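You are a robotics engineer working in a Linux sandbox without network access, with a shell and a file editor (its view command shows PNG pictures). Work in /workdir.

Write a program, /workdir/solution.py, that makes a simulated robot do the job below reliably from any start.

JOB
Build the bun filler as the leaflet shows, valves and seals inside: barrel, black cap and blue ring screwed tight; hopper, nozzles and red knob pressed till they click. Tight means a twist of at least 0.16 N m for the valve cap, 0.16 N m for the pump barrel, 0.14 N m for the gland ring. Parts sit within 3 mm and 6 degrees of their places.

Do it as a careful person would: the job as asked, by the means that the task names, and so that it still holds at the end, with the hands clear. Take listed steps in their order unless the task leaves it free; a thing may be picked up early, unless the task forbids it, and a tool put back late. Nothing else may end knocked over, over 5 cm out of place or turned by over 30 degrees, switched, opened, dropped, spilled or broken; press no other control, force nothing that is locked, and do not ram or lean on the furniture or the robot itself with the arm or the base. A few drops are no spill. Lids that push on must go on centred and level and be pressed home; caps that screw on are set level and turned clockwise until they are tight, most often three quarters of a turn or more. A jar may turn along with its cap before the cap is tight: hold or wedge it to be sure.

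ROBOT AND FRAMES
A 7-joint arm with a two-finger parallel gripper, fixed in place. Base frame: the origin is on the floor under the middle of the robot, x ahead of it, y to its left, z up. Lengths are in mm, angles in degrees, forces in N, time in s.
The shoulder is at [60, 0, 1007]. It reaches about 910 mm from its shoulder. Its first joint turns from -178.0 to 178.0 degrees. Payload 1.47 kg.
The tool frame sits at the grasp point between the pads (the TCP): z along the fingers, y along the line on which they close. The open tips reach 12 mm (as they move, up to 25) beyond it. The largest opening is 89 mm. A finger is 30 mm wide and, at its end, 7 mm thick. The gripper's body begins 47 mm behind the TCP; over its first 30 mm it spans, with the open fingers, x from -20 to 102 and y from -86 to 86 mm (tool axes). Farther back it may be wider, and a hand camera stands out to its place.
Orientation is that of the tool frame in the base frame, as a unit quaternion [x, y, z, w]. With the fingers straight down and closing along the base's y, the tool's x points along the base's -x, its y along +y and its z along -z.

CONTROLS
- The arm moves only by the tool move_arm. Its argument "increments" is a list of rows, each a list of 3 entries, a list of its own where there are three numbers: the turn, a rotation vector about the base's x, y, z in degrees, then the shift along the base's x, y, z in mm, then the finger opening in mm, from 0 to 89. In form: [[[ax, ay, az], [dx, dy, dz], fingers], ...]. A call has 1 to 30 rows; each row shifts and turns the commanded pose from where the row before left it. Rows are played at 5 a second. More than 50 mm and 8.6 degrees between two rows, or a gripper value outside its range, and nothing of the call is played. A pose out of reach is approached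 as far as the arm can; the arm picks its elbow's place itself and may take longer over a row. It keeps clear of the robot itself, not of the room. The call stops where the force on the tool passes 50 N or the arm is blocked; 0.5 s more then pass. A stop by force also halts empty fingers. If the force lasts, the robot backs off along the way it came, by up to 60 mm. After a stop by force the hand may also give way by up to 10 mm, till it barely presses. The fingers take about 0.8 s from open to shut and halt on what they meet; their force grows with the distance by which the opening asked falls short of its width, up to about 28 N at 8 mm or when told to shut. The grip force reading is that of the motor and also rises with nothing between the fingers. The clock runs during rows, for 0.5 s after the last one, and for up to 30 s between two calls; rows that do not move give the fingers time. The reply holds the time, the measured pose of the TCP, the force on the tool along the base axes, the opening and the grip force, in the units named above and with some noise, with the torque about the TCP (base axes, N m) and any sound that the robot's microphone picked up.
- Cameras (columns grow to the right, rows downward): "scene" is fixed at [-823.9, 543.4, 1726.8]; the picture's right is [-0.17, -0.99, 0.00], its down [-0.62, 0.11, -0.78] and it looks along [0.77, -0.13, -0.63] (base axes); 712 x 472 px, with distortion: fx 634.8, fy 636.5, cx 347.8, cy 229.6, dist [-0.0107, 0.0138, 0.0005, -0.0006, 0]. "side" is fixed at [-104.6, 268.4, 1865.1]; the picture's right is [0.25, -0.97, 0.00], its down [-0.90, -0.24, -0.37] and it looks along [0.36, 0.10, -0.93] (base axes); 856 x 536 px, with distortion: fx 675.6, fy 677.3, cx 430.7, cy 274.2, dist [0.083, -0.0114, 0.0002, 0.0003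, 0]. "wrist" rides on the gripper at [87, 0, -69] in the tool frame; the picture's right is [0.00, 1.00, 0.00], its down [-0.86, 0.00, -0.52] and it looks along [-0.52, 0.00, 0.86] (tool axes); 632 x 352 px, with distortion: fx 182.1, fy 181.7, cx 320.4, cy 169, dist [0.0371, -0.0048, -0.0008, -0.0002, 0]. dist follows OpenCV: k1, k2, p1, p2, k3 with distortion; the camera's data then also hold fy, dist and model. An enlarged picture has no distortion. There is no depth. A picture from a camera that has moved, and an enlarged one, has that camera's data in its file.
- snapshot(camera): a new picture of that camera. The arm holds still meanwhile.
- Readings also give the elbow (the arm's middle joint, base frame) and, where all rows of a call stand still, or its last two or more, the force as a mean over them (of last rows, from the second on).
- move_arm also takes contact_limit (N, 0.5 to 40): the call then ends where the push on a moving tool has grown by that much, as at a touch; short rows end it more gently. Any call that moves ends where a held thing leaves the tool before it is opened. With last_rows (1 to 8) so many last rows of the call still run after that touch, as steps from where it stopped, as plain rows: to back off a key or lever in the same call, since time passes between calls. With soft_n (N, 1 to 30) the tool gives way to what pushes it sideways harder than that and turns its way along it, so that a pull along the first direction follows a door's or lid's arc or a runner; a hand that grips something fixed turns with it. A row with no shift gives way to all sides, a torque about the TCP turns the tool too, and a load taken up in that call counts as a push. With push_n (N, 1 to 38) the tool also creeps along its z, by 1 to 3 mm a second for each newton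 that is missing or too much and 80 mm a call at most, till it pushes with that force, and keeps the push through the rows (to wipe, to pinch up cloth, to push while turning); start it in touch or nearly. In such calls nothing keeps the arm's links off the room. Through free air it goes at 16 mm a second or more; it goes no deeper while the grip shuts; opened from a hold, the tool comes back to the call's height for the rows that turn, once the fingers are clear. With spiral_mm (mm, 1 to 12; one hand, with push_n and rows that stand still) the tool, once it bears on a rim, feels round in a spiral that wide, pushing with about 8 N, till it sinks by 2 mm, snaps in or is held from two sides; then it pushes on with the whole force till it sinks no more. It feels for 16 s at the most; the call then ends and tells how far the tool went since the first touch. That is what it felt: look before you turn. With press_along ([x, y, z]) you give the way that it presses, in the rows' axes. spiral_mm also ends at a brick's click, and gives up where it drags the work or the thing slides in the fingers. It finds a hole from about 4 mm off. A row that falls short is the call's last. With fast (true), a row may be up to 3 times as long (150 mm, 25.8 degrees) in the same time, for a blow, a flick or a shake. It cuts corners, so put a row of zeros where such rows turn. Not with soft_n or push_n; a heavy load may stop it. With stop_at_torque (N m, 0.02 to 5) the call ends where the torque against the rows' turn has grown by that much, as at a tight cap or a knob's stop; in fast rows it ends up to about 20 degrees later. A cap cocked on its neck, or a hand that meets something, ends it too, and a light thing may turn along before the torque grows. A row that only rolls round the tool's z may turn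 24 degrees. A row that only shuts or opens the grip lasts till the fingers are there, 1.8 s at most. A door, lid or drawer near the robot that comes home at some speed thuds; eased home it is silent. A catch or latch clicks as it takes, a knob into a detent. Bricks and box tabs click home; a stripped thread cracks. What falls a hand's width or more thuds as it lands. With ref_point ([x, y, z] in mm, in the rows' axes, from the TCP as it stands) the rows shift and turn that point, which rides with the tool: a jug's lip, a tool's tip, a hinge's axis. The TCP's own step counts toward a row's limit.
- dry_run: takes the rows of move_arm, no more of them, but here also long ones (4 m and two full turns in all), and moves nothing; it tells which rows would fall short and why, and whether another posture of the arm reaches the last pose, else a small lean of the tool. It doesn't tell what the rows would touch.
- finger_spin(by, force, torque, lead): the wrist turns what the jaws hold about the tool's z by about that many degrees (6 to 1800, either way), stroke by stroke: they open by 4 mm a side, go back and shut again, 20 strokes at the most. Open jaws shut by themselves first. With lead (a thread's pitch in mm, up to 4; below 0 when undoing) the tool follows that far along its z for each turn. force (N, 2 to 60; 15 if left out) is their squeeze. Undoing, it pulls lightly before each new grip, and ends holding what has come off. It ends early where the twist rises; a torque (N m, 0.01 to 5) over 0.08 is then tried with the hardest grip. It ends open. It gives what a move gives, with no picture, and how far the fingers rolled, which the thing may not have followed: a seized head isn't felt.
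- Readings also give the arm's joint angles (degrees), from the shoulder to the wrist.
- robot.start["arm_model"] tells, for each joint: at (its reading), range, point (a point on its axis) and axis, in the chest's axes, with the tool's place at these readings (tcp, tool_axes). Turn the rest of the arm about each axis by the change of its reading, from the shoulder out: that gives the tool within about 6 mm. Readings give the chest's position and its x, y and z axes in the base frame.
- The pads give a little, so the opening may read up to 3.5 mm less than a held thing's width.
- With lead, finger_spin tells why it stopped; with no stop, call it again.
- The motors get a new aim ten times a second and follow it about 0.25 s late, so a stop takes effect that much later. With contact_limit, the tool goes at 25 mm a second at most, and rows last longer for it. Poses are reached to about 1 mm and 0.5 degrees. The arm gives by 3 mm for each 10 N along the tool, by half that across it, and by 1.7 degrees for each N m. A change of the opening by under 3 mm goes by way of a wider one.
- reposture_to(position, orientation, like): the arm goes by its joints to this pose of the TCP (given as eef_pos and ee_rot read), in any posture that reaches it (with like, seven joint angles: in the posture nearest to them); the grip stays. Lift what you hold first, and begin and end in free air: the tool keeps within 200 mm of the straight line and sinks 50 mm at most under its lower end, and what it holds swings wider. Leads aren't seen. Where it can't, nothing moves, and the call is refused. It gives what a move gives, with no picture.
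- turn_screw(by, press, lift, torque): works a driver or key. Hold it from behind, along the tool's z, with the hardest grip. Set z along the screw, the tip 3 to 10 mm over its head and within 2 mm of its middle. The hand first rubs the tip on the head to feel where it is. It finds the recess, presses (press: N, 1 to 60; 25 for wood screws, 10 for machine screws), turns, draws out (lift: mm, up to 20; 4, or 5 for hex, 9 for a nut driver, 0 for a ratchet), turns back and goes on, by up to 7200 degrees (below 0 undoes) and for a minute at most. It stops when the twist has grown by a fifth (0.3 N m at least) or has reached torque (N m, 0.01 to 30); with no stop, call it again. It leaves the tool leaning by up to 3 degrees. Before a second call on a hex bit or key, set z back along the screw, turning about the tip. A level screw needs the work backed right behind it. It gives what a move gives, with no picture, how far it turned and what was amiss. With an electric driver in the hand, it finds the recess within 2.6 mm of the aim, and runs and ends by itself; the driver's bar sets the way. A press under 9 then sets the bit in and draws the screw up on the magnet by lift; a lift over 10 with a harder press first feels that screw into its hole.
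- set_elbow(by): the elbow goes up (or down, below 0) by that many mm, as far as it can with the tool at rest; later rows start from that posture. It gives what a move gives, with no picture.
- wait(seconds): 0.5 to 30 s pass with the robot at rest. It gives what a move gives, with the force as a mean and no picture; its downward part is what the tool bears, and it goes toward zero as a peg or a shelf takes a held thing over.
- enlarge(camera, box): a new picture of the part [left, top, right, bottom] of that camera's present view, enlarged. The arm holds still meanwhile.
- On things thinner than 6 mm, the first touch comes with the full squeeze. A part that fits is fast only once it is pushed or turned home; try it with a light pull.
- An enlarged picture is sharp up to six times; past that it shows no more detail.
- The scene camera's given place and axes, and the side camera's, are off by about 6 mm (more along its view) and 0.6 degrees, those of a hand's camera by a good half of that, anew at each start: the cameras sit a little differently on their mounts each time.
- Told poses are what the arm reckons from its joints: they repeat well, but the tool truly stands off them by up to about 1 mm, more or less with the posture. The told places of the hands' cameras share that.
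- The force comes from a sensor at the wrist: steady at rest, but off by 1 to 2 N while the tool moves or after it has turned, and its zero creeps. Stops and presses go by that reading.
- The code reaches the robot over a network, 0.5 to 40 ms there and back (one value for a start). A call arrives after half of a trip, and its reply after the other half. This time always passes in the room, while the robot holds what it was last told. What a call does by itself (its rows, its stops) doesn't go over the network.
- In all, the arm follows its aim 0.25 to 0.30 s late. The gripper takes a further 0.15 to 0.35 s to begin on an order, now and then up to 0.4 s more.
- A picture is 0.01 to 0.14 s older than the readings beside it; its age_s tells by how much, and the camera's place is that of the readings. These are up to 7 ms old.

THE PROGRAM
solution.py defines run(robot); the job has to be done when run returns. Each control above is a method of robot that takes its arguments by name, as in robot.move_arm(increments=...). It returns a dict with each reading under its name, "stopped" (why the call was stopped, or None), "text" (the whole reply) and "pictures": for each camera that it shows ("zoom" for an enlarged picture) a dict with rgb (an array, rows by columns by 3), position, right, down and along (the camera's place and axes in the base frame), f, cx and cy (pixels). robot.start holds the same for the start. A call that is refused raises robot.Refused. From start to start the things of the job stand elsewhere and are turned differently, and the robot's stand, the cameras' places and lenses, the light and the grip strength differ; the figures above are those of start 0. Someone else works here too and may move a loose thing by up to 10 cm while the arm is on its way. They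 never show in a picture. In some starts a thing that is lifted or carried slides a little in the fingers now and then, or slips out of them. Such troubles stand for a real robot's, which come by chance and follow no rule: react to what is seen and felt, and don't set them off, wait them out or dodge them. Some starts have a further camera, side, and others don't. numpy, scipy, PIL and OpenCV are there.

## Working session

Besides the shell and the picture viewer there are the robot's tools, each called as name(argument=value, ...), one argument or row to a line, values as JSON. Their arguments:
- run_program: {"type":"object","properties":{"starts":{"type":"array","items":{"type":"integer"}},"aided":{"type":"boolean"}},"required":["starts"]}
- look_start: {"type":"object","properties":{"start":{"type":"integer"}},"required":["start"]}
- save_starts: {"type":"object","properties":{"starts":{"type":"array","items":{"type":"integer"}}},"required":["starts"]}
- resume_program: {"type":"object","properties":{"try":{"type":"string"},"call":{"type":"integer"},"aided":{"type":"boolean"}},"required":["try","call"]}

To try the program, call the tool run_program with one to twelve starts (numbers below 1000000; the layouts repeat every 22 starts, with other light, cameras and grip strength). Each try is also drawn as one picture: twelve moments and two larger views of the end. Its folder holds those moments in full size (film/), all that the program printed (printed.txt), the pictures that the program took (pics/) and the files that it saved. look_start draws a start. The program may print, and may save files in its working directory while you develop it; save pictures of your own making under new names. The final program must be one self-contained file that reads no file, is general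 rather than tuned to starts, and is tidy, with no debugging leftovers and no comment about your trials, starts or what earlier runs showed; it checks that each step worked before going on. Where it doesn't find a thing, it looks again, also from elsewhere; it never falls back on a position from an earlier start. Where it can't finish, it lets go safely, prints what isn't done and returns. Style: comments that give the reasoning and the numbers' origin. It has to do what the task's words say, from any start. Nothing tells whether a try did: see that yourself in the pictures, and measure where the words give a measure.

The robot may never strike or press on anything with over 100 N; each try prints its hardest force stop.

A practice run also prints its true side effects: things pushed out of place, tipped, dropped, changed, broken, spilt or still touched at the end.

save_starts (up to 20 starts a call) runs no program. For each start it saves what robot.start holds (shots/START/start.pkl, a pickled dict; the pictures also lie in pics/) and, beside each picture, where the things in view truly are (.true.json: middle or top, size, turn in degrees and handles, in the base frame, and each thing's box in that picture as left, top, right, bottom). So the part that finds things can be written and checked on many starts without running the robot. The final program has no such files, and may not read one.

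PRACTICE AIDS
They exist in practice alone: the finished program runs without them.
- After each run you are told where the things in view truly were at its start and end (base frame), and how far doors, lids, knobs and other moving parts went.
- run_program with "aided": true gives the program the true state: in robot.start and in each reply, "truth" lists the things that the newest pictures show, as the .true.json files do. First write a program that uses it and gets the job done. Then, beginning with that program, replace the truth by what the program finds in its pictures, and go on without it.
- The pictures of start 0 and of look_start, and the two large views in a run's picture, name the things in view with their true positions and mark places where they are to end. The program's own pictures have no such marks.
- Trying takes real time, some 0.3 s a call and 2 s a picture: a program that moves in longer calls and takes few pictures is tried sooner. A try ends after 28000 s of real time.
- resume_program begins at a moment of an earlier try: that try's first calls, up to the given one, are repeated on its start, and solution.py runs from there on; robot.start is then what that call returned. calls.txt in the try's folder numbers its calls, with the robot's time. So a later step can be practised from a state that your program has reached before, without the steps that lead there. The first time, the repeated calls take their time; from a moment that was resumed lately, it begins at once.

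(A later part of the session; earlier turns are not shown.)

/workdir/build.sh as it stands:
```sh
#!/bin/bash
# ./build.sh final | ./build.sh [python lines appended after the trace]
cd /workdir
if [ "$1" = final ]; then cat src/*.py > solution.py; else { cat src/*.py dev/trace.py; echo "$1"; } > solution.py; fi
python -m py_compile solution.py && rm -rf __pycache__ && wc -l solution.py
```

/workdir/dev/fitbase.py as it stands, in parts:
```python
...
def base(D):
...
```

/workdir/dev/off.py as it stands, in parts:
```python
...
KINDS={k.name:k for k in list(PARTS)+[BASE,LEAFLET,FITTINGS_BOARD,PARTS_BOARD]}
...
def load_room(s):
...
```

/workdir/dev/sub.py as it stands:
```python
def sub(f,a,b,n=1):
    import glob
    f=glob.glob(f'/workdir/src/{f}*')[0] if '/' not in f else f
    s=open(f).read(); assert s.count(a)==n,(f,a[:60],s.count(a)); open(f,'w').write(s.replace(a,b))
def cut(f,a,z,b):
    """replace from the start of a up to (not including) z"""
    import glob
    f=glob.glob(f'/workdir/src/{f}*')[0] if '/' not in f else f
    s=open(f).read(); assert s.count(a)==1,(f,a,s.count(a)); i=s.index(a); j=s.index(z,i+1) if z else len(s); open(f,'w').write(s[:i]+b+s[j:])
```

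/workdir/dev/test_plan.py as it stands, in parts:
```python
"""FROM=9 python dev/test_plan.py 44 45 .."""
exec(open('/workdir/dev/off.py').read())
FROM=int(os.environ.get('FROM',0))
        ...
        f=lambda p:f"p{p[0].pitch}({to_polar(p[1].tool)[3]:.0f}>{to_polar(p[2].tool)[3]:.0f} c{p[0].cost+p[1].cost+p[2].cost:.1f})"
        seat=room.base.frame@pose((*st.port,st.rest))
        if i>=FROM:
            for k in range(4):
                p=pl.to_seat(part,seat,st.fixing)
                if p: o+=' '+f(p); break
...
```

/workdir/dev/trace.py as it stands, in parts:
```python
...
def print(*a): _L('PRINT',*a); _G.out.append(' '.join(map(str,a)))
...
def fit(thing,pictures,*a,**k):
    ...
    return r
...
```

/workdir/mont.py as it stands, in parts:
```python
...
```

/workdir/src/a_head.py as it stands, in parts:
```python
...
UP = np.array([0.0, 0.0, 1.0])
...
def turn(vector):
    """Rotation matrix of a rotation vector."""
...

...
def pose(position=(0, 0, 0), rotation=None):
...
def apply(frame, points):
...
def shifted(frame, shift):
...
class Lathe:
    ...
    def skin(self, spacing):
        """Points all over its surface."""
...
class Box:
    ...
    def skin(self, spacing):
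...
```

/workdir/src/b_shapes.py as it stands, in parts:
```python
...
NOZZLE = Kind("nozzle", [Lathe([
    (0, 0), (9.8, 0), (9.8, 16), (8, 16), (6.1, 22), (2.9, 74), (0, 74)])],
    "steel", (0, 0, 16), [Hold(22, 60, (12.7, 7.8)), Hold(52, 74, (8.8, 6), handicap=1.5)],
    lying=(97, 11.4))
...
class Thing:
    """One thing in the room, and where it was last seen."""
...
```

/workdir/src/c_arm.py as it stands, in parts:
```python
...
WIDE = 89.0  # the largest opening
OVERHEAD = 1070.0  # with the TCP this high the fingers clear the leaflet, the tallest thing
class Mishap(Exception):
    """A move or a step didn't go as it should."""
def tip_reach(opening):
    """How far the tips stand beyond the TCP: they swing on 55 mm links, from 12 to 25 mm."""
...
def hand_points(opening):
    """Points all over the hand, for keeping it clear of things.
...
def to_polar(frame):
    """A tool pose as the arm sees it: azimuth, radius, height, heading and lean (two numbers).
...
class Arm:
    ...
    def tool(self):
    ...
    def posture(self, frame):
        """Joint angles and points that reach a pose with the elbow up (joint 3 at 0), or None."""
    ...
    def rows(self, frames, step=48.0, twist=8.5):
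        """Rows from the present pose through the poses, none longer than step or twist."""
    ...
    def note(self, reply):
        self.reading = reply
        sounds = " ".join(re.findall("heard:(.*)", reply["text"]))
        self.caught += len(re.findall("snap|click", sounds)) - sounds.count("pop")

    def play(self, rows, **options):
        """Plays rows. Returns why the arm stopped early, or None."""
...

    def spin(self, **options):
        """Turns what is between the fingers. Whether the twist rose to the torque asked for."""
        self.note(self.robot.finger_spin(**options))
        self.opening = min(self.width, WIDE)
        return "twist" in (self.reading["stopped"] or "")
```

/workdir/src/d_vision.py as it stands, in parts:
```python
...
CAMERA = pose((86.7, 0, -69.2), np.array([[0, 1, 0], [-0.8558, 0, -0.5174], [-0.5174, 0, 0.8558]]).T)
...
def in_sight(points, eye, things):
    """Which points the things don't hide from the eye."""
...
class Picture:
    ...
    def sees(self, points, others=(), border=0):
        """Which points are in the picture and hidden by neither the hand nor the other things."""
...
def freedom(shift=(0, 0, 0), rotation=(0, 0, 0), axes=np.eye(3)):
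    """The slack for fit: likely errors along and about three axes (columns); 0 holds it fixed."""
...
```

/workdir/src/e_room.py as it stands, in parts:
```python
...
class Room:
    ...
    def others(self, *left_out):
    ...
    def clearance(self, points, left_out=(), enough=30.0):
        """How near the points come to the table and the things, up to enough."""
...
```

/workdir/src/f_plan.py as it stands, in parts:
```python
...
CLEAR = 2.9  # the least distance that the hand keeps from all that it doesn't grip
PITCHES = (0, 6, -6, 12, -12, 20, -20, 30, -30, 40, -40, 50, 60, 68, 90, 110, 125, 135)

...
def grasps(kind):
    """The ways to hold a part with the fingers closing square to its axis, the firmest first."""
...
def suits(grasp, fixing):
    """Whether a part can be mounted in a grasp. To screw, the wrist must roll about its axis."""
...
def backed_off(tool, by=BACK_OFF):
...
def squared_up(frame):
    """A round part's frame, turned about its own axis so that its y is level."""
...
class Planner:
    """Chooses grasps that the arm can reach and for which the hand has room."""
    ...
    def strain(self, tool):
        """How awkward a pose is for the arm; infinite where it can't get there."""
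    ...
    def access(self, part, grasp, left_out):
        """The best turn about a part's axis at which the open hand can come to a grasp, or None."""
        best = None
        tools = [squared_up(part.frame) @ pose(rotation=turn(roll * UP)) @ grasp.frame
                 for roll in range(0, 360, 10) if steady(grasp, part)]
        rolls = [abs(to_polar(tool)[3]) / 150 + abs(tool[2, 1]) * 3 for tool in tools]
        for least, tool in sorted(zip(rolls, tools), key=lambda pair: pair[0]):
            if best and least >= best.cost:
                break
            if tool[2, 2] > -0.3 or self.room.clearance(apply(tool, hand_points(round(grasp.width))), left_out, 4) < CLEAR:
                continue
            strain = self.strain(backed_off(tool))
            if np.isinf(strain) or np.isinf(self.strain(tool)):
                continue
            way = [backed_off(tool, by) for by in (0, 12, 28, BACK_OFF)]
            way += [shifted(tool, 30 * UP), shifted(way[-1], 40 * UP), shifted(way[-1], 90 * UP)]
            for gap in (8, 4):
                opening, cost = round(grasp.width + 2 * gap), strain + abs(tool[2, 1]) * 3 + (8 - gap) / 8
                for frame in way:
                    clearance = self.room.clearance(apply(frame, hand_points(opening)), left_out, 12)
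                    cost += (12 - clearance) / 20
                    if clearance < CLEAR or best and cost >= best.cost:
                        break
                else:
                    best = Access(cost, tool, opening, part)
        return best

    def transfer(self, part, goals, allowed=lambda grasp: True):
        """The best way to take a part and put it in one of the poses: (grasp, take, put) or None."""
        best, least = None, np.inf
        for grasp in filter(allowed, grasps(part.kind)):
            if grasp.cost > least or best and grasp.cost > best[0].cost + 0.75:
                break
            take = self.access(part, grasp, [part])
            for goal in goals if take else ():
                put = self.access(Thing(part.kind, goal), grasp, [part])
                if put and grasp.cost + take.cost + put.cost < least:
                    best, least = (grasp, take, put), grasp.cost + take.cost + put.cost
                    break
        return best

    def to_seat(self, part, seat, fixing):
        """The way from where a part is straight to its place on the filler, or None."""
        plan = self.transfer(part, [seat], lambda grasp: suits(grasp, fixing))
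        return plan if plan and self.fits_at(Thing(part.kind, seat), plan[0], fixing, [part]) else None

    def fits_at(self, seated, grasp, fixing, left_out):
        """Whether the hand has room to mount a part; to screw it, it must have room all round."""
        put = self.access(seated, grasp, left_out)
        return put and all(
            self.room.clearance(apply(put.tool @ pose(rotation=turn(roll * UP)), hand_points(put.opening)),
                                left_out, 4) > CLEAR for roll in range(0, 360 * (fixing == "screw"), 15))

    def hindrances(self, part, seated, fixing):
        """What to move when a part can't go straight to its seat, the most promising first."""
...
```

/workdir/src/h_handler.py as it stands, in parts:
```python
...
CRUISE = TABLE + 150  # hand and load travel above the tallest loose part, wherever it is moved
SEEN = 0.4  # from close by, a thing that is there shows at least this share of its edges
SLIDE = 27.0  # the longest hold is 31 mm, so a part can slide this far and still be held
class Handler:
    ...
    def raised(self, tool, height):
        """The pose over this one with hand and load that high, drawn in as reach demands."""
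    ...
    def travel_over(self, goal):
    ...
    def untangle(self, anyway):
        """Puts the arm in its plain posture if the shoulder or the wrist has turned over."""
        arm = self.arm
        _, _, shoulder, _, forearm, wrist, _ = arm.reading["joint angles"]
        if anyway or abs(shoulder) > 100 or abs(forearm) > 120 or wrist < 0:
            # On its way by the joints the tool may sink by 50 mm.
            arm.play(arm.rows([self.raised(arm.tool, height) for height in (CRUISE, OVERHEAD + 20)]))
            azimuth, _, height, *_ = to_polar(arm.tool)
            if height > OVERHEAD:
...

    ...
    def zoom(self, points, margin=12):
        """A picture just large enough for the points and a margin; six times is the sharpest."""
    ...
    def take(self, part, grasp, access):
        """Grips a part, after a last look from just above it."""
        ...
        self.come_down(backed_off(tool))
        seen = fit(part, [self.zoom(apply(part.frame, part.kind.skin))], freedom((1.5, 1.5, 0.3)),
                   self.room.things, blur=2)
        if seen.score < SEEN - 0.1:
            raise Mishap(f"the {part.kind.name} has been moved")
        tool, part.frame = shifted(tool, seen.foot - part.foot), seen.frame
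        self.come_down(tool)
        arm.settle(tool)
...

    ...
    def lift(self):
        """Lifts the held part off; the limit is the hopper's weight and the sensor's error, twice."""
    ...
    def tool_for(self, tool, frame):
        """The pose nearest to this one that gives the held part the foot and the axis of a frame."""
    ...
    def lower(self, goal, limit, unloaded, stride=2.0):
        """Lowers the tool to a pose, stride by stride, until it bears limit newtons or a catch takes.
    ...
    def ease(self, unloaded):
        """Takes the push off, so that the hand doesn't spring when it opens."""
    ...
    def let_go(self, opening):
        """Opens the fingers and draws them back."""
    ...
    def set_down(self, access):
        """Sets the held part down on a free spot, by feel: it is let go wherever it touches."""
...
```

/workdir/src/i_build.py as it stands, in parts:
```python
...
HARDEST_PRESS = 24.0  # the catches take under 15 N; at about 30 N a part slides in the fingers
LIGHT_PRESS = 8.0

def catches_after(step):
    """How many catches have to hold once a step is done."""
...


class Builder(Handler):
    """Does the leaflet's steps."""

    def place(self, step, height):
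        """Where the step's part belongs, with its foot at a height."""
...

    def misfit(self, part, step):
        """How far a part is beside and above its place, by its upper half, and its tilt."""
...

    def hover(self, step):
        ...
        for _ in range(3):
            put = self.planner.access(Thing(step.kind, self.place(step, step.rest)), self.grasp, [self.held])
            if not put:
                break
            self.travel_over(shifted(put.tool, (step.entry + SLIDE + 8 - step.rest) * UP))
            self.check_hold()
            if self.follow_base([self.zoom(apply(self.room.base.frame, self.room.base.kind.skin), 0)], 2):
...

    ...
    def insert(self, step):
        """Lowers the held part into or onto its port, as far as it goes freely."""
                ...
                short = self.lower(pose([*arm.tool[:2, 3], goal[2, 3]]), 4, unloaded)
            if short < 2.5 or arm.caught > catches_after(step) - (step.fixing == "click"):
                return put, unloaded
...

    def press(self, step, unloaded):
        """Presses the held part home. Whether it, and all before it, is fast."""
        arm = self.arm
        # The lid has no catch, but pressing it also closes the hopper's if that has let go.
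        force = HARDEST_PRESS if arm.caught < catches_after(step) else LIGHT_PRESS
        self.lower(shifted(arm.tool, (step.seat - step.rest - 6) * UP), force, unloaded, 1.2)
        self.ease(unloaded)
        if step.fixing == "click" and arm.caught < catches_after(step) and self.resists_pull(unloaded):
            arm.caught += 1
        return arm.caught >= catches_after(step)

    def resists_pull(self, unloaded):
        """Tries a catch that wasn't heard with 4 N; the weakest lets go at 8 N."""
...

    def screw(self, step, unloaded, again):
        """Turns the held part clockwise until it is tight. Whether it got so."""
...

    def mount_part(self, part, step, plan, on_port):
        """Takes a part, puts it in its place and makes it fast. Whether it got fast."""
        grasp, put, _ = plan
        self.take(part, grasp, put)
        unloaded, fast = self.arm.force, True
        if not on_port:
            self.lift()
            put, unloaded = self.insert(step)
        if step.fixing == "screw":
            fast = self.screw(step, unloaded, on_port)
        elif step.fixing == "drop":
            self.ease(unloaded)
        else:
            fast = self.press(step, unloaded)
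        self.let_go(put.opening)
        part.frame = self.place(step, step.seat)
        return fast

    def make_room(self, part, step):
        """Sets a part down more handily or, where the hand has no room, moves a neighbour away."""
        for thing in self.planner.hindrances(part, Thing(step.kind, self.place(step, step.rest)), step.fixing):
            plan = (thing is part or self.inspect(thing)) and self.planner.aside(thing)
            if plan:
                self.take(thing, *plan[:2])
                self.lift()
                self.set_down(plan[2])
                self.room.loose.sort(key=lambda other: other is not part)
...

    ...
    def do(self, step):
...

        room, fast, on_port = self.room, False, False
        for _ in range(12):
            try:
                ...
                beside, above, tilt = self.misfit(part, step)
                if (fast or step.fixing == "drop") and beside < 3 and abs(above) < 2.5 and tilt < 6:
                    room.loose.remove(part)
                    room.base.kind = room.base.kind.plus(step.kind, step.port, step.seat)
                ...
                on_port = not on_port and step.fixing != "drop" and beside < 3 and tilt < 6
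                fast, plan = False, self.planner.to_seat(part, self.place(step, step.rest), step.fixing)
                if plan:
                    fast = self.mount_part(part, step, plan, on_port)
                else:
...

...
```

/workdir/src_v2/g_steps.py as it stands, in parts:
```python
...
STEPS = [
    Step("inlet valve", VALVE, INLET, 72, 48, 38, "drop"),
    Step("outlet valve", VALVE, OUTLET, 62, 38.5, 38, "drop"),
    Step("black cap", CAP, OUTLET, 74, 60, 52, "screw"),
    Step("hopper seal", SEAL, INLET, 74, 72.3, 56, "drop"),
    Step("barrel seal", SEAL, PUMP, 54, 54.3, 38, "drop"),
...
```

```bash
cd /workdir && cat > /tmp/e.py <<'E'
exec(open('dev/sub.py').read())
# view of the part from the hand
sub('f_','''            for gap in (8, 4):
                opening, cost = round(grasp.width + 2 * gap), strain + abs(tool[2, 1]) * 3 + (8 - gap) / 8
''','''            tips = apply(tool, [[0, 0, tip_reach(grasp.width) - 5]])
            blind = not in_sight(tips, (way[3] @ CAMERA)[:3, 3], self.room.others(*left_out))[0]
            for gap in (8, 4):
                opening = round(grasp.width + 2 * gap)
                cost = strain + blind + abs(tool[2, 1]) * 3 + (8 - gap) / 8
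''')
sub('h_','''        seen = fit(part, [self.zoom(apply(part.frame, part.kind.skin))], freedom((1.5, 1.5, 0.3)),
                   self.room.things, blur=2)
        if seen.score < SEEN - 0.1:
            raise Mishap(f"the {part.kind.name} has been moved")
        tool, part.frame = shifted(tool, seen.foot - part.foot), seen.frame
''','''        skin = apply(part.frame, part.kind.skin)
        picture = self.zoom(skin)
        if picture.sees(skin[::5], self.room.others(part)).mean() > 0.2:  # else a neighbour hides it
            seen = fit(part, [picture], freedom((1.5, 1.5, 0.3)), self.room.things, blur=2)
            if seen.score < SEEN - 0.1:
                raise Mishap(f"the {part.kind.name} has been moved")
            tool, part.frame = shifted(tool, seen.foot - part.foot), seen.frame
''')
# spin
cut('c_','    def spin(self',None,'''    def spin(self, by, **options):
        """Turns what is between the fingers by at least so much. Whether the twist stopped it."""
        # The strokes are 180 degrees long. A first, shorter one centres them in the wrist's
        # range, near whose ends the elbow would swing out.
        first = np.copysign(90, by) - self.reading["joint angles"][6]
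        for angle in (first, by) if first * np.sign(by) > 30 else (by,):
            self.note(self.robot.finger_spin(by=float(angle), **options))
            self.opening = min(self.width, WIDE)
            if self.reading["stopped"]:
                return "twist" in self.reading["stopped"]
        return False
''')
sub('h_','''        _, _, shoulder, _, forearm, wrist, _ = arm.reading["joint angles"]''','''        _, _, shoulder, _, forearm, wrist, roll = arm.reading["joint angles"]''')
sub('h_','''            arm.play(arm.rows([self.raised(arm.tool, height) for height in (CRUISE, OVERHEAD + 20)]))
''','''            unwound = arm.tool @ pose(rotation=turn((np.clip(roll, -140, 140) - roll) * UP))
            arm.play(arm.rows([self.raised(unwound, height) for height in (CRUISE, OVERHEAD + 20)]))
''')
# depth
sub('i_','''    def misfit(self''','''    def lowest(self, step):
        """The part as low as the hand may have to take it; 3 mm allow for errors."""
        return Thing(step.kind, self.place(step, step.rest if step.fixing == "drop" else step.seat - 3))

    def misfit(self''')
sub('i_','''            put = self.planner.access(Thing(step.kind, self.place(step, step.rest)), self.grasp, [self.held])
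            if not put:
                break
            self.travel_over(shifted(put.tool, (step.entry + SLIDE + 8 - step.rest) * UP))
''','''            put = self.planner.access(self.lowest(step), self.grasp, [self.held])
            if not put:
                break
            self.travel_over(shifted(put.tool, self.place(step, step.entry + SLIDE + 8)[:3, 3] - put.part.foot))
''')
cut('i_','    def press(self','    def resists_pull','''    def press(self, step, unloaded):
        """Presses the held part home."""
        arm = self.arm
        # The lid has no catch, but pressing it also closes the hopper's if that has let go.
        force = HARDEST_PRESS if arm.caught < catches_after(step) else LIGHT_PRESS
        home = self.tool_for(arm.tool, self.place(step, step.seat))[2, 3]
        self.lower(pose([*arm.tool[:2, 3], home - 6]), force, unloaded, 1.2)
        self.ease(unloaded)
        if step.fixing == "click" and arm.caught < catches_after(step) and arm.tool[2, 3] < home + 2.5:
            arm.caught += self.resists_pull(unloaded)

''')
cut('i_','    def mount_part','    def make_room','''    def mount_part(self, part, step, plan, on_port):
        """Takes a part, puts it in its place and makes it fast. False if its thread didn't get tight."""
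        self.take(part, plan.grasp, plan.take)
        access, unloaded, tight = plan.take, self.arm.force, True
        if not on_port:
            self.lift()
            access, unloaded = self.insert(step)
        if step.fixing == "screw":
            tight = self.screw(step, unloaded, on_port)
        elif step.fixing == "drop":
            self.ease(unloaded)
        else:
            self.press(step, unloaded)
        self.let_go(access.opening)
        part.frame = self.place(step, step.seat)
        return tight

''')
sub('i_','hindrances(part, Thing(step.kind, self.place(step, step.rest)), step.fixing)','hindrances(part, self.lowest(step), step.fixing)')
sub('i_','''self.take(thing, *plan[:2])''','''self.take(thing, plan.grasp, plan.take)''')
sub('i_','''self.set_down(plan[2])''','''self.set_down(plan.put)''')
sub('i_','''        room, fast, on_port = self.room, False, False
''','''        arm, room, tight, on_port = self.arm, self.room, step.fixing != "screw", False
''')
sub('i_','''                if (fast or step.fixing == "drop") and beside < 3 and abs(above) < 2.5 and tilt < 6:
''','''                if tight and arm.caught >= catches_after(step) and max(beside, abs(above)) < 3 and tilt < 6:
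''')
sub('i_','''                fast, plan = False, self.planner.to_seat(part, self.place(step, step.rest), step.fixing)
                if plan:
                    fast = self.mount_part''','''                tight, arm.caught = step.fixing != "screw", min(arm.caught, catches_before(step))
                plan = self.planner.to_seat(part, self.lowest(step), step.fixing)
                if plan:
                    tight = self.mount_part''')
sub('i_','''arm.caught > catches_after(step) - (step.fixing == "click")''','arm.caught > catches_before(step)')
cut('i_','def catches_after','class Builder','''def catches_before(step):
    """How many catches have to hold when a step begins."""
    return sum(other.fixing == "click" for other in STEPS[:STEPS.index(step)])


def catches_after(step):
    return catches_before(step) + (step.fixing == "click")


''')
cut('f_','    def to_seat','    def fits_at','''    def to_seat(self, part, seated, fixing):
        """The way from where a part is straight to its place on the filler, or None."""
        plan = self.transfer(part, [seated.frame], lambda grasp: suits(grasp, fixing))
        return plan if plan and self.fits_at(seated, plan.grasp, fixing, [part]) else None

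''')
sub('f_','''one of the poses: (grasp, take, put) or None."""''','''one of the poses, or None."""')
sub('f_','best[0].cost + 0.75','best.grasp.cost + 0.75')
sub('f_','best, least = (grasp, take, put),','best, least = Plan(grasp, take, put),')
sub('f_','''# how the open hand gets at a part
''','''# how the open hand gets at a part
Plan = namedtuple("Plan", "grasp take put")
''')
E
python /tmp/e.py; sed -i 's/seat=room.base.frame@pose((\*st.port,st.rest))/seat=room.base.frame@pose((*st.port,st.rest if st.fixing=="drop" else st.seat-3))/; s/pl.to_seat(part,seat,/pl.to_seat(part,Thing(st.kind,seat),/' dev/test_plan.py; sed -n 28,58p dev/trace.py | cut -c1-200 | grep -n "press\|resists\|to_seat"; (python dev/test_plan.py $(seq 44 53) > /tmp/a.txt &  python dev/test_plan.py $(seq 54 63) >/tmp/b.txt; wait; cat /tmp/a.txt /tmp/b.txt | sed -E 's/\([^)]* c/(/g')
```

```text
30:_wrap(Planner,'to_seat',_pl); _wrap(Planner,'aside',_pl)  File "/tmp/e.py", line 125
    ''')
    ^
SyntaxError: unterminated triple-quoted string literal (detected at line 125)
Traceback (most recent call last):
  File "/workdir/dev/test_plan.py", line 12, in <module>
    p=pl.to_seat(part,Thing(st.kind,seat),st.fixing)
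  File "/workdir/src/f_plan.py", line 148, in to_seat
    plan = self.transfer(part, [seat], lambda grasp: suits(grasp, fixing))
  File "/workdir/src/f_plan.py", line 140, in transfer
    put = self.access(Thing(part.kind, goal), grasp, [part])
  File "/workdir/src/f_plan.py", line 108, in access
    tools = [squared_up(part.frame) @ pose(rotation=turn(roll * UP)) @ grasp.frame
             ~~~~~~~~~~^^^^^^^^^^^^
  File "/workdir/src/f_plan.py", line 79, in squared_up
    axis = frame[:3, 2]
           ~~~~~^^^^^^^
TypeError: 'Thing' object is not subscriptable
Traceback (most recent call last):
  File "/workdir/dev/test_plan.py", line 12, in <module>
    p=pl.to_seat(part,Thing(st.kind,seat),st.fixing)
  File "/workdir/src/f_plan.py", line 148, in to_seat
    plan = self.transfer(part, [seat], lambda grasp: suits(grasp, fixing))
  File "/workdir/src/f_plan.py", line 140, in transfer
    put = self.access(Thing(part.kind, goal), grasp, [part])
  File "/workdir/src/f_plan.py", line 108, in access
    tools = [squared_up(part.frame) @ pose(rotation=turn(roll * UP)) @ grasp.frame
             ~~~~~~~~~~^^^^^^^^^^^^
  File "/workdir/src/f_plan.py", line 79, in squared_up
    axis = frame[:3, 2]
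           ~~~~~^^^^^^^
TypeError: 'Thing' object is not subscriptable
```

```bash
cd /workdir && python - <<'E'
s=open('/tmp/e.py').read().replace('''or None."""')''','''or None."""\'\'\')''')
open('/tmp/e.py','w').write(s)
E
python /tmp/e.py && python - <<'E'
exec(open('dev/sub.py').read())
sub('c_','''        self.caught += len(re.findall("snap|click", sounds)) - sounds.count("pop")''','''        self.caught = max(self.caught + len(re.findall("snap|click", sounds)) - sounds.count("pop"), 0)''')
E
grep -n "press\|resists" dev/trace.py | cut -c1-200; (python dev/test_plan.py $(seq 44 53) > /tmp/a.txt &  python dev/test_plan.py $(seq 54 63) >/tmp/b.txt; wait; cat /tmp/a.txt /tmp/b.txt | sed -E 's/\([^)]* c/(/g')
```

```text
63:for _n in ('press','screw','recover','resists_pull'): _wrap(Builder,_n,lambda s,r,*a:r)
0 ring aside p-6(2.2) p0(1.3) 5s | knob p6(2.7) 2s | nozzle p-20(3.6) 26s | nozzle aside p60(10.5) p0(0.5) 5s 44
1 valve p-30(6.0) 2s | hopper aside p50(9.0) p0(0.1) 3s | nozzle p0(2.2) 14s 25
2 valve p6(2.0) 0s | hopper p-20(5.6) 1s | nozzle p-20(2.4) 17s 27
3 valve p6(1.7) 1s | cap aside p30(5.6) p0(1.0) 11s | seal p6(2.1) 1s | piston p6(0.9) 0s | knob p6(2.4) 1s | lid p12(2.1) 1s | nozzle p-12(3.3) 12s 33
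4 valve p6(1.6) 0s | hopper p30(6.2) 1s | nozzle p-20(3.1) 21s 33
5 cap aside p6(1.1) p0(1.0) 2s | hopper p20(5.2) 1s | lid p6(1.5) 0s | nozzle p0(2.7) 17s 28
6 valve p12(2.9) 1s | cap aside p60(9.7) p0(1.0) 6s | ring aside p30(5.4) p0(1.3) 15s | hopper aside p50(9.8) p0(0.1) 2s | nozzle p-20(2.3) 15s | nozzle p6(1.5) 9s 52
7 hopper aside p50(9.1) p0(0.2) 3s | nozzle p-20(2.1) 11s 21
8 barrel aside p-6(2.0) p0(0.3) 3s | hopper p30(6.7) 2s | nozzle p-20(2.6) 20s 36
9 ring aside p-6(2.0) p0(1.3) 4s | nozzle p-20(3.4) 21s 34
10 valve aside p60(11.5) p0(0.3) 2s | nozzle p-20(2.5) 4s 17
11 barrel aside p125(16.1) aside p50(7.5) p0(0.0) 23s | nozzle p-20(3.1) 21s 56
12 barrel aside p90(10.6) aside p60(8.6) p0(0.0) 12s | hopper aside p105(22.8) p20(5.7) 4s | nozzle p0(2.3) 14s 38
13 hopper p20(5.3) 1s | nozzle p0(2.5) 16s | nozzle aside p110(15.6) aside p-40(8.8) p0(0.3) 52s 76
14 ring aside p20(3.9) p0(1.3) 9s | nozzle FAIL 78s | nozzle p6(1.5) 12s 103
15 nozzle aside p68(11.1) p6(3.2) 35s 43
16 valve p6(1.7) 0s | hopper p20(4.9) 1s | lid p6(1.2) 0s | nozzle p30(4.4) 5s 17
17 hopper p20(4.9) 1s | nozzle p-20(3.0) 20s 29
18 knob p30(4.3) 2s | hopper p20(5.0) 1s | nozzle p-20(2.9) 21s 33
19 barrel aside p6(0.8) p0(0.0) 1s | ring aside p12(3.3) p0(1.3) 6s | nozzle p-12(2.9) 11s 24
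```

```bash
cd /workdir && cat > /tmp/t.py <<'E'
exec(open('/workdir/dev/off.py').read())
room,arm,_=load_room(58); room.base.kind=KINDS['base11']; pl=Planner(arm,room); room.loose=[]
st=STEPS[11]; seat=room.base.frame@pose((*st.port,27)); print(to_polar(seat)[:2], np.round(room.base.frame[:3,3]))
res=[]
for g in grasps(NOZZLE):
    if abs(g.pitch)>40: continue
    for roll in range(0,360,10):
        T=squared_up(seat)@pose(rotation=turn(roll*UP))@g.frame
        c=room.clearance(apply(T,hand_points(round(g.width+8))))
        if c>-1:
            c2=min(room.clearance(apply(F,hand_points(round(g.width+8)))) for F in (backed_off(T),shifted(T,30*UP),shifted(backed_off(T),90*UP)))
            res.append((g.pitch,np.round(g.frame[[0,2],3]).tolist(),round(to_polar(T)[3]),round(c,1),round(c2,1),[arm.posture(F) is not None for F in (T,shifted(T,24*UP),shifted(T,50*UP),backed_off(T,25),backed_off(T))],round(pl.strain(T),1)))
print(len(res))
for r in sorted(res,key=lambda r:(-sum(r[5]),-min(r[3],r[4])))[:24]: print(str(r).replace('np.float64','').replace('True','1').replace('False','0'))
E
python /tmp/t.py
```

```text
[ 59.40950616 708.37374719] [406. 562. 741.]
714
(6, [-3.0, 89.0], 0, (2.2), (9.4), [1, 1, 1, 1, 1], (0.0))
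(6, [-3.0, 89.0], -30, (0.0), (2.0), [1, 1, 1, 1, 1], (0.2))
(6, [-3.0, 89.0], -20, (-0.0), (7.2), [1, 1, 1, 1, 1], (0.1))
(-6, [3.0, 89.0], 150, (-0.4), (2.0), [1, 1, 1, 1, 1], (1.5))
(6, [-3.0, 81.0], 0, (-0.6), (5.3), [1, 1, 1, 1, 1], (0.0))
(12, [-1.0, 91.0], -10, (-0.6), (7.0), [1, 1, 1, 1, 1], (0.1))
(6, [-3.0, 81.0], -20, (-0.7), (6.2), [1, 1, 1, 1, 1], (0.1))
(6, [-3.0, 81.0], -30, (-0.8), (1.4), [1, 1, 1, 1, 1], (0.2))
(-6, [3.0, 81.0], 170, (-0.8), (4.7), [1, 1, 1, 1, 1], (3.1))
(-6, [3.0, 89.0], 170, (-0.8), (8.9), [1, 1, 1, 1, 1], (3.1))
(0, [0.0, 66.0], 140, (-0.9), (-0.8), [1, 1, 1, 1, 1], (0.9))
(6, [-3.0, 89.0], 10, (-0.9), (7.4), [1, 1, 1, 1, 1], (0.1))
(0, [0.0, 47.0], 140, (-1.0), (-0.6), [1, 1, 1, 1, 1], (0.9))
(0, [0.0, 88.0], 0, (11.3), (16.3), [1, 1, 0, 1, 0], (0.0))
(0, [0.0, 88.0], 10, (8.2), (13.7), [1, 1, 0, 1, 0], (0.1))
(0, [0.0, 88.0], -170, (6.0), (12.1), [1, 1, 0, 1, 0], (3.1))
(0, [0.0, 88.0], -10, (5.8), (17.6), [1, 1, 0, 1, 0], (0.1))
(0, [0.0, 88.0], 20, (3.6), (10.3), [1, 1, 0, 1, 0], (0.1))
(0, [0.0, 80.0], 0, (3.3), (12.5), [1, 1, 0, 1, 0], (0.0))
(0, [0.0, 80.0], -10, (3.2), (11.4), [1, 1, 0, 1, 0], (0.1))
(0, [0.0, 80.0], 10, (3.1), (9.7), [1, 1, 0, 1, 0], (0.1))
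(0, [0.0, 80.0], 20, (2.9), (5.7), [1, 1, 0, 1, 0], (0.1))
(0, [0.0, 88.0], -180, (2.3), (14.6), [1, 1, 0, 1, 0], (3.9))
(0, [0.0, 80.0], -20, (1.5), (10.4), [1, 1, 0, 1, 0], (0.1))
```

```bash
cd /workdir && python - <<'E'
exec(open('dev/sub.py').read())
sub('f_','PITCHES = (0, 6,','PITCHES = (0, 3, 6,')
E
sed -i "s/for _n in ('press','screw'/for _n in ('screw'/" dev/trace.py; python dev/test_plan.py 58; ./build.sh "MAXREAL=6000"
```

```text
14 seal p3(-20>-0 c2.1) 1s | ring aside p20(8>20 c3.9) p0(0>0 c1.3) 9s | nozzle p3(-0>-0 c4.7) 36s | nozzle p6(0>-10 c1.5) 14s 68
1973 solution.py
```

run_program(
  starts=[80,81,78,67,68,69,70,84],
  aided=true,
)

```text
start 80: the program ran to its end; ended at 348 s after 355 calls; force stops 0; side effects: none; picture: runs/020_start80/film.png
truly, at the start (base frame, mm): bun filler base middle [407.0, 562.0, 776.0], turned 121.0 degrees; poppet valve middle [457.0, 189.0, 758.0], turned -165.0 degrees; sealing ring middle [69.0, 648.0, 758.0], turned -45.0 degrees; poppet valve middle [669.0, 110.0, 758.0], turned -138.0 degrees; sealing ring middle [125.0, 592.0, 758.0], turned -45.0 degrees; pump piston middle [631.0, 341.0, 810.0], turned -45.0 degrees; hopper lid middle [200.0, 651.0, 764.0], turned -45.0 degrees; filling nozzle middle [673.0, 253.0, 785.0], turned 103.0 degrees; filling nozzle middle [409.0, 288.0, 785.0], turned -117.0 degrees; valve cap middle [550.0, 394.0, 763.0], turned 137.0 degrees; pump barrel middle [282.0, 442.0, 785.0], turned -164.0 degrees; gland ring middle [603.0, 455.0, 754.0], turned -50.0 degrees; plunger knob middle [516.0, 268.0, 760.0], turned -164.0 degrees; custard hopper middle [111.0, 752.0, 803.0], turned 130.0 degrees
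truly, at the end (base frame, mm): bun filler base middle [407.0, 562.0, 776.0], turned 121.0 degrees; poppet valve middle [386.0, 574.0, 792.0], turned 162.0 degrees; sealing ring middle [69.0, 648.0, 758.0], turned -45.0 degrees; poppet valve middle [427.0, 497.0, 796.0], turned -91.0 degrees; sealing ring middle [125.0, 592.0, 758.0], turned -45.0 degrees; pump piston middle [631.0, 341.0, 810.0], turned -45.0 degrees; hopper lid middle [200.0, 651.0, 764.0], turned -45.0 degrees; filling nozzle middle [673.0, 253.0, 785.0], turned 103.0 degrees; filling nozzle middle [409.0, 288.0, 785.0], turned -117.0 degrees; valve cap middle [550.0, 394.0, 763.0], turned 137.0 degrees; pump barrel middle [282.0, 442.0, 785.0], turned -164.0 degrees; gland ring middle [603.0, 455.0, 754.0], turned -50.0 degrees; plunger knob middle [516.0, 268.0, 760.0], turned -164.0 degrees; custard hopper middle [111.0, 752.0, 803.0], turned 130.0 degrees
4 lines; Not done: outlet valve, black cap, hopper seal, barrel seal, barrel, piston, blue ring, red knob, hopper, lid, first nozzle, second nozzle.

start 81: the program ran to its end; ended at 1324 s after 918 calls; force stops 0; side effects: none; picture: runs/020_start81/film.png
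truly, at the start (base frame, mm): bun filler base middle [371.0, 434.0, 776.0], turned -54.0 degrees; poppet valve middle [232.0, 388.0, 758.0], turned 117.0 degrees; sealing ring middle [47.0, 583.0, 758.0], turned -52.0 degrees; poppet valve middle [459.0, 233.0, 766.0], turned -22.0 degrees; sealing ring middle [96.0, 519.0, 758.0], turned -52.0 degrees; pump piston middle [631.0, 270.0, 810.0], turned -45.0 degrees; hopper lid middle [193.0, 601.0, 764.0], turned -99.0 degrees; filling nozzle middle [589.0, 111.0, 785.0], turned 130.0 degrees; filling nozzle middle [672.0, 60.0, 747.0], turned -153.0 degrees; valve cap middle [488.0, 511.0, 755.0], turned 9.0 degrees; pump barrel middle [393.0, 176.0, 785.0], turned -118.0 degrees; gland ring middle [579.0, 207.0, 756.0], turned 8.0 degrees; plunger knob middle [593.0, 422.0, 753.0], turned -51.0 degrees; custard hopper middle [-12.0, 665.0, 803.0], turned 121.0 degrees; grey parts board middle [141.0, 624.0, 749.0], turned -52.0 degrees
truly, at the end (base frame, mm): bun filler base middle [370.0, 433.0, 776.0], turned -54.0 degrees; poppet valve middle [345.0, 496.0, 796.0], turned 124.0 degrees; sealing ring middle [395.0, 427.0, 781.0], turned -110.0 degrees; poppet valve middle [435.0, 373.0, 796.0], turned -7.0 degrees; sealing ring middle [345.0, 497.0, 799.0], turned -76.0 degrees; pump piston middle [396.0, 427.0, 846.0], turned -20.0 degrees; hopper lid middle [345.0, 496.0, 921.0], turned -102.0 degrees; filling nozzle middle [394.0, 339.0, 807.0], turned 175.0 degrees; filling nozzle middle [360.0, 384.0, 807.0], turned -167.0 degrees; valve cap middle [435.0, 373.0, 807.0], turned -22.0 degrees; pump barrel middle [396.0, 427.0, 829.0], turned -94.0 degrees; gland ring middle [396.0, 427.0, 872.0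], turned 38.0 degrees; plunger knob middle [396.0, 427.0, 913.0], turned 97.0 degrees; custard hopper middle [345.0, 496.0, 857.0], turned 94.0 degrees; grey fittings board middle [567.0, 220.0, 749.0], turned -45.0 degrees; bun filler leaflet middle [589.0, 633.0, 873.0], turned -46.0 degrees
3 lines; The bun filler is built.

start 78: the program ran to its end; ended at 1342 s after 893 calls; force stops 0; side effects: none; picture: runs/020_start78/film.png
truly, at the start (base frame, mm): bun filler base middle [381.0, 385.0, 776.0], turned 140.0 degrees; poppet valve middle [694.0, 117.0, 766.0], turned -80.0 degrees; sealing ring middle [71.0, 560.0, 758.0], turned -41.0 degrees; poppet valve middle [340.0, 260.0, 758.0], turned -114.0 degrees; sealing ring middle [131.0, 507.0, 758.0], turned -41.0 degrees; pump piston middle [666.0, 235.0, 810.0], turned -45.0 degrees; hopper lid middle [216.0, 623.0, 764.0], turned -23.0 degrees; filling nozzle middle [716.0, 150.0, 785.0], turned 125.0 degrees; filling nozzle middle [600.0, 303.0, 785.0], turned 55.0 degrees; valve cap middle [625.0, 120.0, 763.0], turned 1.0 degrees; pump barrel middle [581.0, 440.0, 760.0], turned 4.0 degrees; gland ring middle [681.0, -21.0, 748.0], turned 129.0 degrees; plunger knob middle [515.0, 70.0, 757.0], turned 102.0 degrees; custard hopper middle [58.0, 774.0, 780.0], turned 119.0 degrees; grey fittings board middle [602.0, 185.0, 749.0], turned -45.0 degrees
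truly, at the end (base frame, mm): bun filler base middle [381.0, 385.0, 776.0], turned 140.0 degrees; poppet valve middle [304.0, 428.0, 796.0], turned -40.0 degrees; sealing ring middle [420.0, 329.0, 799.0], turned -120.0 degrees; poppet valve middle [420.0, 329.0, 796.0], turned -113.0 degrees; sealing ring middle [355.0, 385.0, 781.0], turned -115.0 degrees; pump piston middle [355.0, 385.0, 846.0], turned -14.0 degrees; hopper lid middle [419.0, 329.0, 921.0], turned -56.0 degrees; filling nozzle middle [378.0, 433.0, 808.0], turned -175.0 degrees; filling nozzle middle [336.0, 471.0, 808.0], turned 105.0 degrees; valve cap middle [304.0, 427.0, 807.0], turned 55.0 degrees; pump barrel middle [354.0, 385.0, 829.0], turned -144.0 degrees; gland ring middle [354.0, 385.0, 872.0], turned -177.0 degrees; plunger knob middle [355.0, 385.0, 913.0], turned -75.0 degrees; custard hopper middle [420.0, 329.0, 857.0], turned -126.0 degrees; bun filler leaflet middle [655.0, 584.0, 873.0], turned -46.0 degrees; grey fittings board middle [602.0, 185.0, 749.0], turned -45.0 degrees
2 lines; The bun filler is built.

start 67: the program ran to its end; ended at 1431 s after 952 calls; force stops 0; side effects: none; picture: runs/020_start67/film.png
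truly, at the start (base frame, mm): bun filler base middle [378.0, 426.0, 776.0], turned 121.0 degrees; poppet valve middle [563.0, 185.0, 766.0], turned 59.0 degrees; sealing ring middle [33.0, 555.0, 758.0], turned -48.0 degrees; poppet valve middle [721.0, 434.0, 758.0], turned -73.0 degrees; sealing ring middle [87.0, 495.0, 758.0], turned -48.0 degrees; pump piston middle [639.0, 283.0, 810.0], turned -43.0 degrees; hopper lid middle [165.0, 551.0, 764.0], turned -48.0 degrees; filling nozzle middle [703.0, 271.0, 785.0], turned 40.0 degrees; filling nozzle middle [517.0, 273.0, 785.0], turned -154.0 degrees; valve cap middle [458.0, 116.0, 755.0], turned 14.0 degrees; pump barrel middle [282.0, 302.0, 785.0], turned -52.0 degrees; gland ring middle [636.0, 39.0, 748.0], turned -89.0 degrees; plunger knob middle [572.0, 266.0, 760.0], turned 127.0 degrees; custard hopper middle [221.0, 835.0, 795.0], turned -72.0 degrees; bun filler leaflet middle [549.0, 641.0, 873.0], turned -43.0 degrees; grey fittings board middle [577.0, 231.0, 749.0], turned -43.0 degrees
truly, at the end (base frame, mm): bun filler base middle [377.0, 426.0, 776.0], turned 121.0 degrees; poppet valve middle [397.0, 361.0, 796.0], turned 80.0 degrees; sealing ring middle [352.0, 434.0, 781.0], turned -95.0 degrees; poppet valve middle [319.0, 491.0, 796.0], turned 105.0 degrees; sealing ring middle [397.0, 360.0, 799.0], turned -58.0 degrees; pump piston middle [353.0, 435.0, 846.0], turned -23.0 degrees; hopper lid middle [396.0, 360.0, 921.0], turned -78.0 degrees; filling nozzle middle [362.0, 521.0, 807.0], turned 76.0 degrees; filling nozzle middle [391.0, 474.0, 808.0], turned 24.0 degrees; valve cap middle [318.0, 491.0, 807.0], turned 44.0 degrees; pump barrel middle [352.0, 434.0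, 829.0], turned -50.0 degrees; gland ring middle [352.0, 434.0, 872.0], turned -37.0 degrees; plunger knob middle [353.0, 434.0, 913.0], turned 156.0 degrees; custard hopper middle [397.0, 360.0, 857.0], turned -31.0 degrees; bun filler leaflet middle [549.0, 641.0, 873.0], turned -43.0 degrees; grey fittings board middle [577.0, 231.0, 749.0], turned -43.0 degrees
7 lines; The bun filler is built.

start 68: the program ran to its end; ended at 581 s after 503 calls; force stops 0; side effects: none; picture: runs/020_start68/film.png
truly, at the start (base frame, mm): bun filler base middle [312.0, 417.0, 776.0], turned 48.0 degrees; poppet valve middle [726.0, 272.0, 766.0], turned 37.0 degrees; sealing ring middle [51.0, 593.0, 758.0], turned -49.0 degrees; poppet valve middle [506.0, 54.0, 758.0], turned 162.0 degrees; sealing ring middle [104.0, 532.0, 758.0], turned -49.0 degrees; pump piston middle [665.0, 274.0, 810.0], turned -42.0 degrees; hopper lid middle [203.0, 580.0, 764.0], turned -162.0 degrees; filling nozzle middle [424.0, 361.0, 777.0], turned -63.0 degrees; filling nozzle middle [542.0, 138.0, 785.0], turned -21.0 degrees; valve cap middle [549.0, 198.0, 763.0], turned -119.0 degrees; pump barrel middle [668.0, 114.0, 793.0], turned 174.0 degrees; gland ring middle [575.0, -6.0, 748.0], turned 101.0 degrees; plunger knob middle [521.0, 398.0, 753.0], turned -14.0 degrees; custard hopper middle [215.0, 791.0, 795.0], turned 134.0 degrees; grey fittings board middle [605.0, 220.0, 749.0], turned -42.0 degrees
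truly, at the end (base frame, mm): bun filler base middle [312.0, 417.0, 776.0], turned 48.0 degrees; poppet valve middle [356.0, 492.0, 796.0], turned 64.0 degrees; sealing ring middle [204.0, 549.0, 762.0], turned -53.0 degrees; poppet valve middle [255.0, 380.0, 796.0], turned -143.0 degrees; sealing ring middle [255.0, 380.0, 799.0], turned -73.0 degrees; pump piston middle [665.0, 274.0, 810.0], turned -42.0 degrees; hopper lid middle [203.0, 580.0, 764.0], turned -162.0 degrees; filling nozzle middle [424.0, 361.0, 777.0], turned -63.0 degrees; filling nozzle middle [542.0, 138.0, 785.0], turned -21.0 degrees; valve cap middle [356.0, 493.0, 807.0], turned -88.0 degrees; pump barrel middle [668.0, 114.0, 793.0], turned 174.0 degrees; gland ring middle [575.0, -6.0, 748.0], turned 101.0 degrees; plunger knob middle [521.0, 398.0, 753.0], turned -14.0 degrees; custard hopper middle [215.0, 791.0, 795.0], turned 134.0 degrees
4 lines; Not done: barrel seal, barrel, piston, blue ring, red knob, hopper, lid, first nozzle, second nozzle.

start 69: the program ran to its end; ended at 1286 s after 863 calls; force stops 0; side effects: none; picture: runs/020_start69/film.png
truly, at the start (base frame, mm): bun filler base middle [433.0, 569.0, 776.0], turned -63.0 degrees; poppet valve middle [641.0, 101.0, 758.0], turned 127.0 degrees; sealing ring middle [107.0, 676.0, 758.0], turned -44.0 degrees; poppet valve middle [374.0, 433.0, 758.0], turned -16.0 degrees; sealing ring middle [164.0, 620.0, 758.0], turned -44.0 degrees; pump piston middle [666.0, 376.0, 810.0], turned -45.0 degrees; hopper lid middle [239.0, 680.0, 764.0], turned -44.0 degrees; filling nozzle middle [627.0, 416.0, 785.0], turned 154.0 degrees; filling nozzle middle [343.0, 407.0, 777.0],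 turned -7.0 degrees; valve cap middle [685.0, 453.0, 759.0], turned -101.0 degrees; pump barrel middle [569.0, 292.0, 793.0], turned 150.0 degrees; gland ring middle [500.0, 194.0, 748.0], turned 32.0 degrees; plunger knob middle [733.0, 198.0, 753.0], turned -72.0 degrees; custard hopper middle [246.0, 489.0, 795.0], turned 48.0 degrees; grey fittings board middle [603.0, 327.0, 749.0], turned -45.0 degrees
truly, at the end (base frame, mm): bun filler base middle [432.0, 569.0, 776.0], turned -63.0 degrees; poppet valve middle [418.0, 635.0, 796.0], turned -176.0 degrees; sealing ring middle [456.0, 559.0, 781.0], turned -80.0 degrees; poppet valve middle [488.0, 500.0, 796.0], turned -21.0 degrees; sealing ring middle [418.0, 635.0, 799.0], turned 166.0 degrees; pump piston middle [457.0, 558.0, 846.0], turned -22.0 degrees; hopper lid middle [418.0, 634.0, 921.0], turned -59.0 degrees; filling nozzle middle [441.0, 472.0, 807.0], turned 170.0 degrees; filling nozzle middle [415.0, 521.0, 807.0], turned 152.0 degrees; valve cap middle [487.0, 500.0, 807.0], turned -126.0 degrees; pump barrel middle [457.0, 559.0, 829.0], turned 175.0 degrees; gland ring middle [457.0, 559.0, 872.0], turned 56.0 degrees; plunger knob middle [457.0, 558.0, 913.0], turned -33.0 degrees; custard hopper middle [417.0, 635.0, 857.0], turned 79.0 degrees; grey parts board middle [195.0, 730.0, 749.0], turned -44.0 degrees
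5 lines; The bun filler is built.

start 70: the program ran to its end; ended at 1204 s after 834 calls; force stops 0; side effects: none; picture: runs/020_start70/film.png
truly, at the start (base frame, mm): bun filler base middle [438.0, 506.0, 776.0], turned -40.0 degrees; poppet valve middle [622.0, 315.0, 766.0], turned 29.0 degrees; sealing ring middle [88.0, 588.0, 758.0], turned -41.0 degrees; poppet valve middle [759.0, 264.0, 766.0], turned -36.0 degrees; sealing ring middle [148.0, 535.0, 758.0], turned -41.0 degrees; pump piston middle [666.0, 305.0, 810.0], turned -45.0 degrees; hopper lid middle [219.0, 600.0, 764.0], turned -41.0 degrees; filling nozzle middle [454.0, 224.0, 785.0], turned 35.0 degrees; filling nozzle middle [392.0, 376.0, 777.0], turned 138.0 degrees; valve cap middle [616.0, 155.0, 763.0], turned 124.0 degrees; pump barrel middle [317.0, 423.0, 785.0], turned -136.0 degrees; gland ring middle [721.0, 99.0, 748.0], turned -129.0 degrees; plunger knob middle [626.0, 382.0, 760.0], turned -46.0 degrees; custard hopper middle [241.0, 802.0, 795.0], turned -10.0 degrees
truly, at the end (base frame, mm): bun filler base middle [438.0, 506.0, 776.0], turned -41.0 degrees; poppet valve middle [514.0, 464.0, 796.0], turned 76.0 degrees; sealing ring middle [464.0, 505.0, 781.0], turned -97.0 degrees; poppet valve middle [399.0, 562.0, 796.0], turned 4.0 degrees; sealing ring middle [399.0, 561.0, 799.0], turned -109.0 degrees; pump piston middle [464.0, 506.0, 846.0], turned -21.0 degrees; hopper lid middle [399.0, 561.0, 921.0], turned -58.0 degrees; filling nozzle middle [482.0, 419.0, 807.0], turned 70.0 degrees; filling nozzle middle [440.0, 456.0, 808.0], turned 31.0 degrees; valve cap middle [514.0, 463.0, 807.0], turned 147.0 degrees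; pump barrel middle [464.0, 506.0, 829.0], turned -144.0 degrees; gland ring middle [464.0, 506.0, 872.0], turned -86.0 degrees; plunger knob middle [464.0, 506.0, 913.0], turned -29.0 degrees; custard hopper middle [399.0, 562.0, 857.0], turned -28.0 degrees; grey fittings board middle [603.0, 256.0, 749.0], turned -45.0 degrees
5 lines; The bun filler is built.

start 84: the program ran to its end; ended at 1164 s after 838 calls; force stops 0; side effects: none; picture: runs/020_start84/film.png
truly, at the start (base frame, mm): bun filler base middle [456.0, 428.0, 776.0], turned -47.0 degrees; poppet valve middle [663.0, 72.0, 766.0], turned -64.0 degrees; sealing ring middle [141.0, 561.0, 758.0], turned -50.0 degrees; poppet valve middle [271.0, 398.0, 758.0], turned 29.0 degrees; sealing ring middle [193.0, 500.0, 758.0], turned -50.0 degrees; pump piston middle [693.0, 255.0, 810.0], turned -43.0 degrees; hopper lid middle [99.0, 656.0, 764.0], turned -138.0 degrees; filling nozzle middle [296.0, 427.0, 777.0], turned -128.0 degrees; filling nozzle middle [541.0, 60.0, 777.0], turned -142.0 degrees; valve cap middle [356.0, 367.0, 755.0], turned -54.0 degrees; pump barrel middle [544.0, 520.0, 785.0], turned 175.0 degrees; gland ring middle [384.0, 298.0, 748.0], turned 145.0 degrees; plunger knob middle [652.0, 378.0, 757.0], turned 78.0 degrees; custard hopper middle [293.0, 777.0, 795.0], turned -102.0 degrees; grey fittings board middle [631.0, 203.0, 749.0], turned -43.0 degrees
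truly, at the end (base frame, mm): bun filler base middle [456.0, 428.0, 776.0], turned -47.0 degrees; poppet valve middle [527.0, 377.0, 796.0], turned -29.0 degrees; sealing ring middle [481.0, 424.0, 781.0], turned -88.0 degrees; poppet valve middle [422.0, 487.0, 796.0], turned 18.0 degrees; sealing ring middle [422.0, 487.0, 799.0], turned -73.0 degrees; pump piston middle [482.0, 425.0, 846.0], turned -19.0 degrees; hopper lid middle [422.0, 487.0, 921.0], turned -172.0 degrees; filling nozzle middle [490.0, 335.0, 807.0], turned -132.0 degrees; filling nozzle middle [452.0, 377.0, 807.0], turned 116.0 degrees; valve cap middle [527.0, 377.0, 807.0], turned -77.0 degrees; pump barrel middle [482.0, 425.0, 829.0], turned 177.0 degrees; gland ring middle [482.0, 425.0, 872.0], turned 150.0 degrees; plunger knob middle [481.0, 425.0, 913.0], turned 75.0 degrees; custard hopper middle [423.0, 487.0, 857.0], turned -144.0 degrees; grey parts board middle [233.0, 607.0, 749.0], turned -50.0 degrees; grey fittings board middle [631.0, 203.0, 749.0], turned -43.0 degrees
3 lines; The bun filler is built.
```

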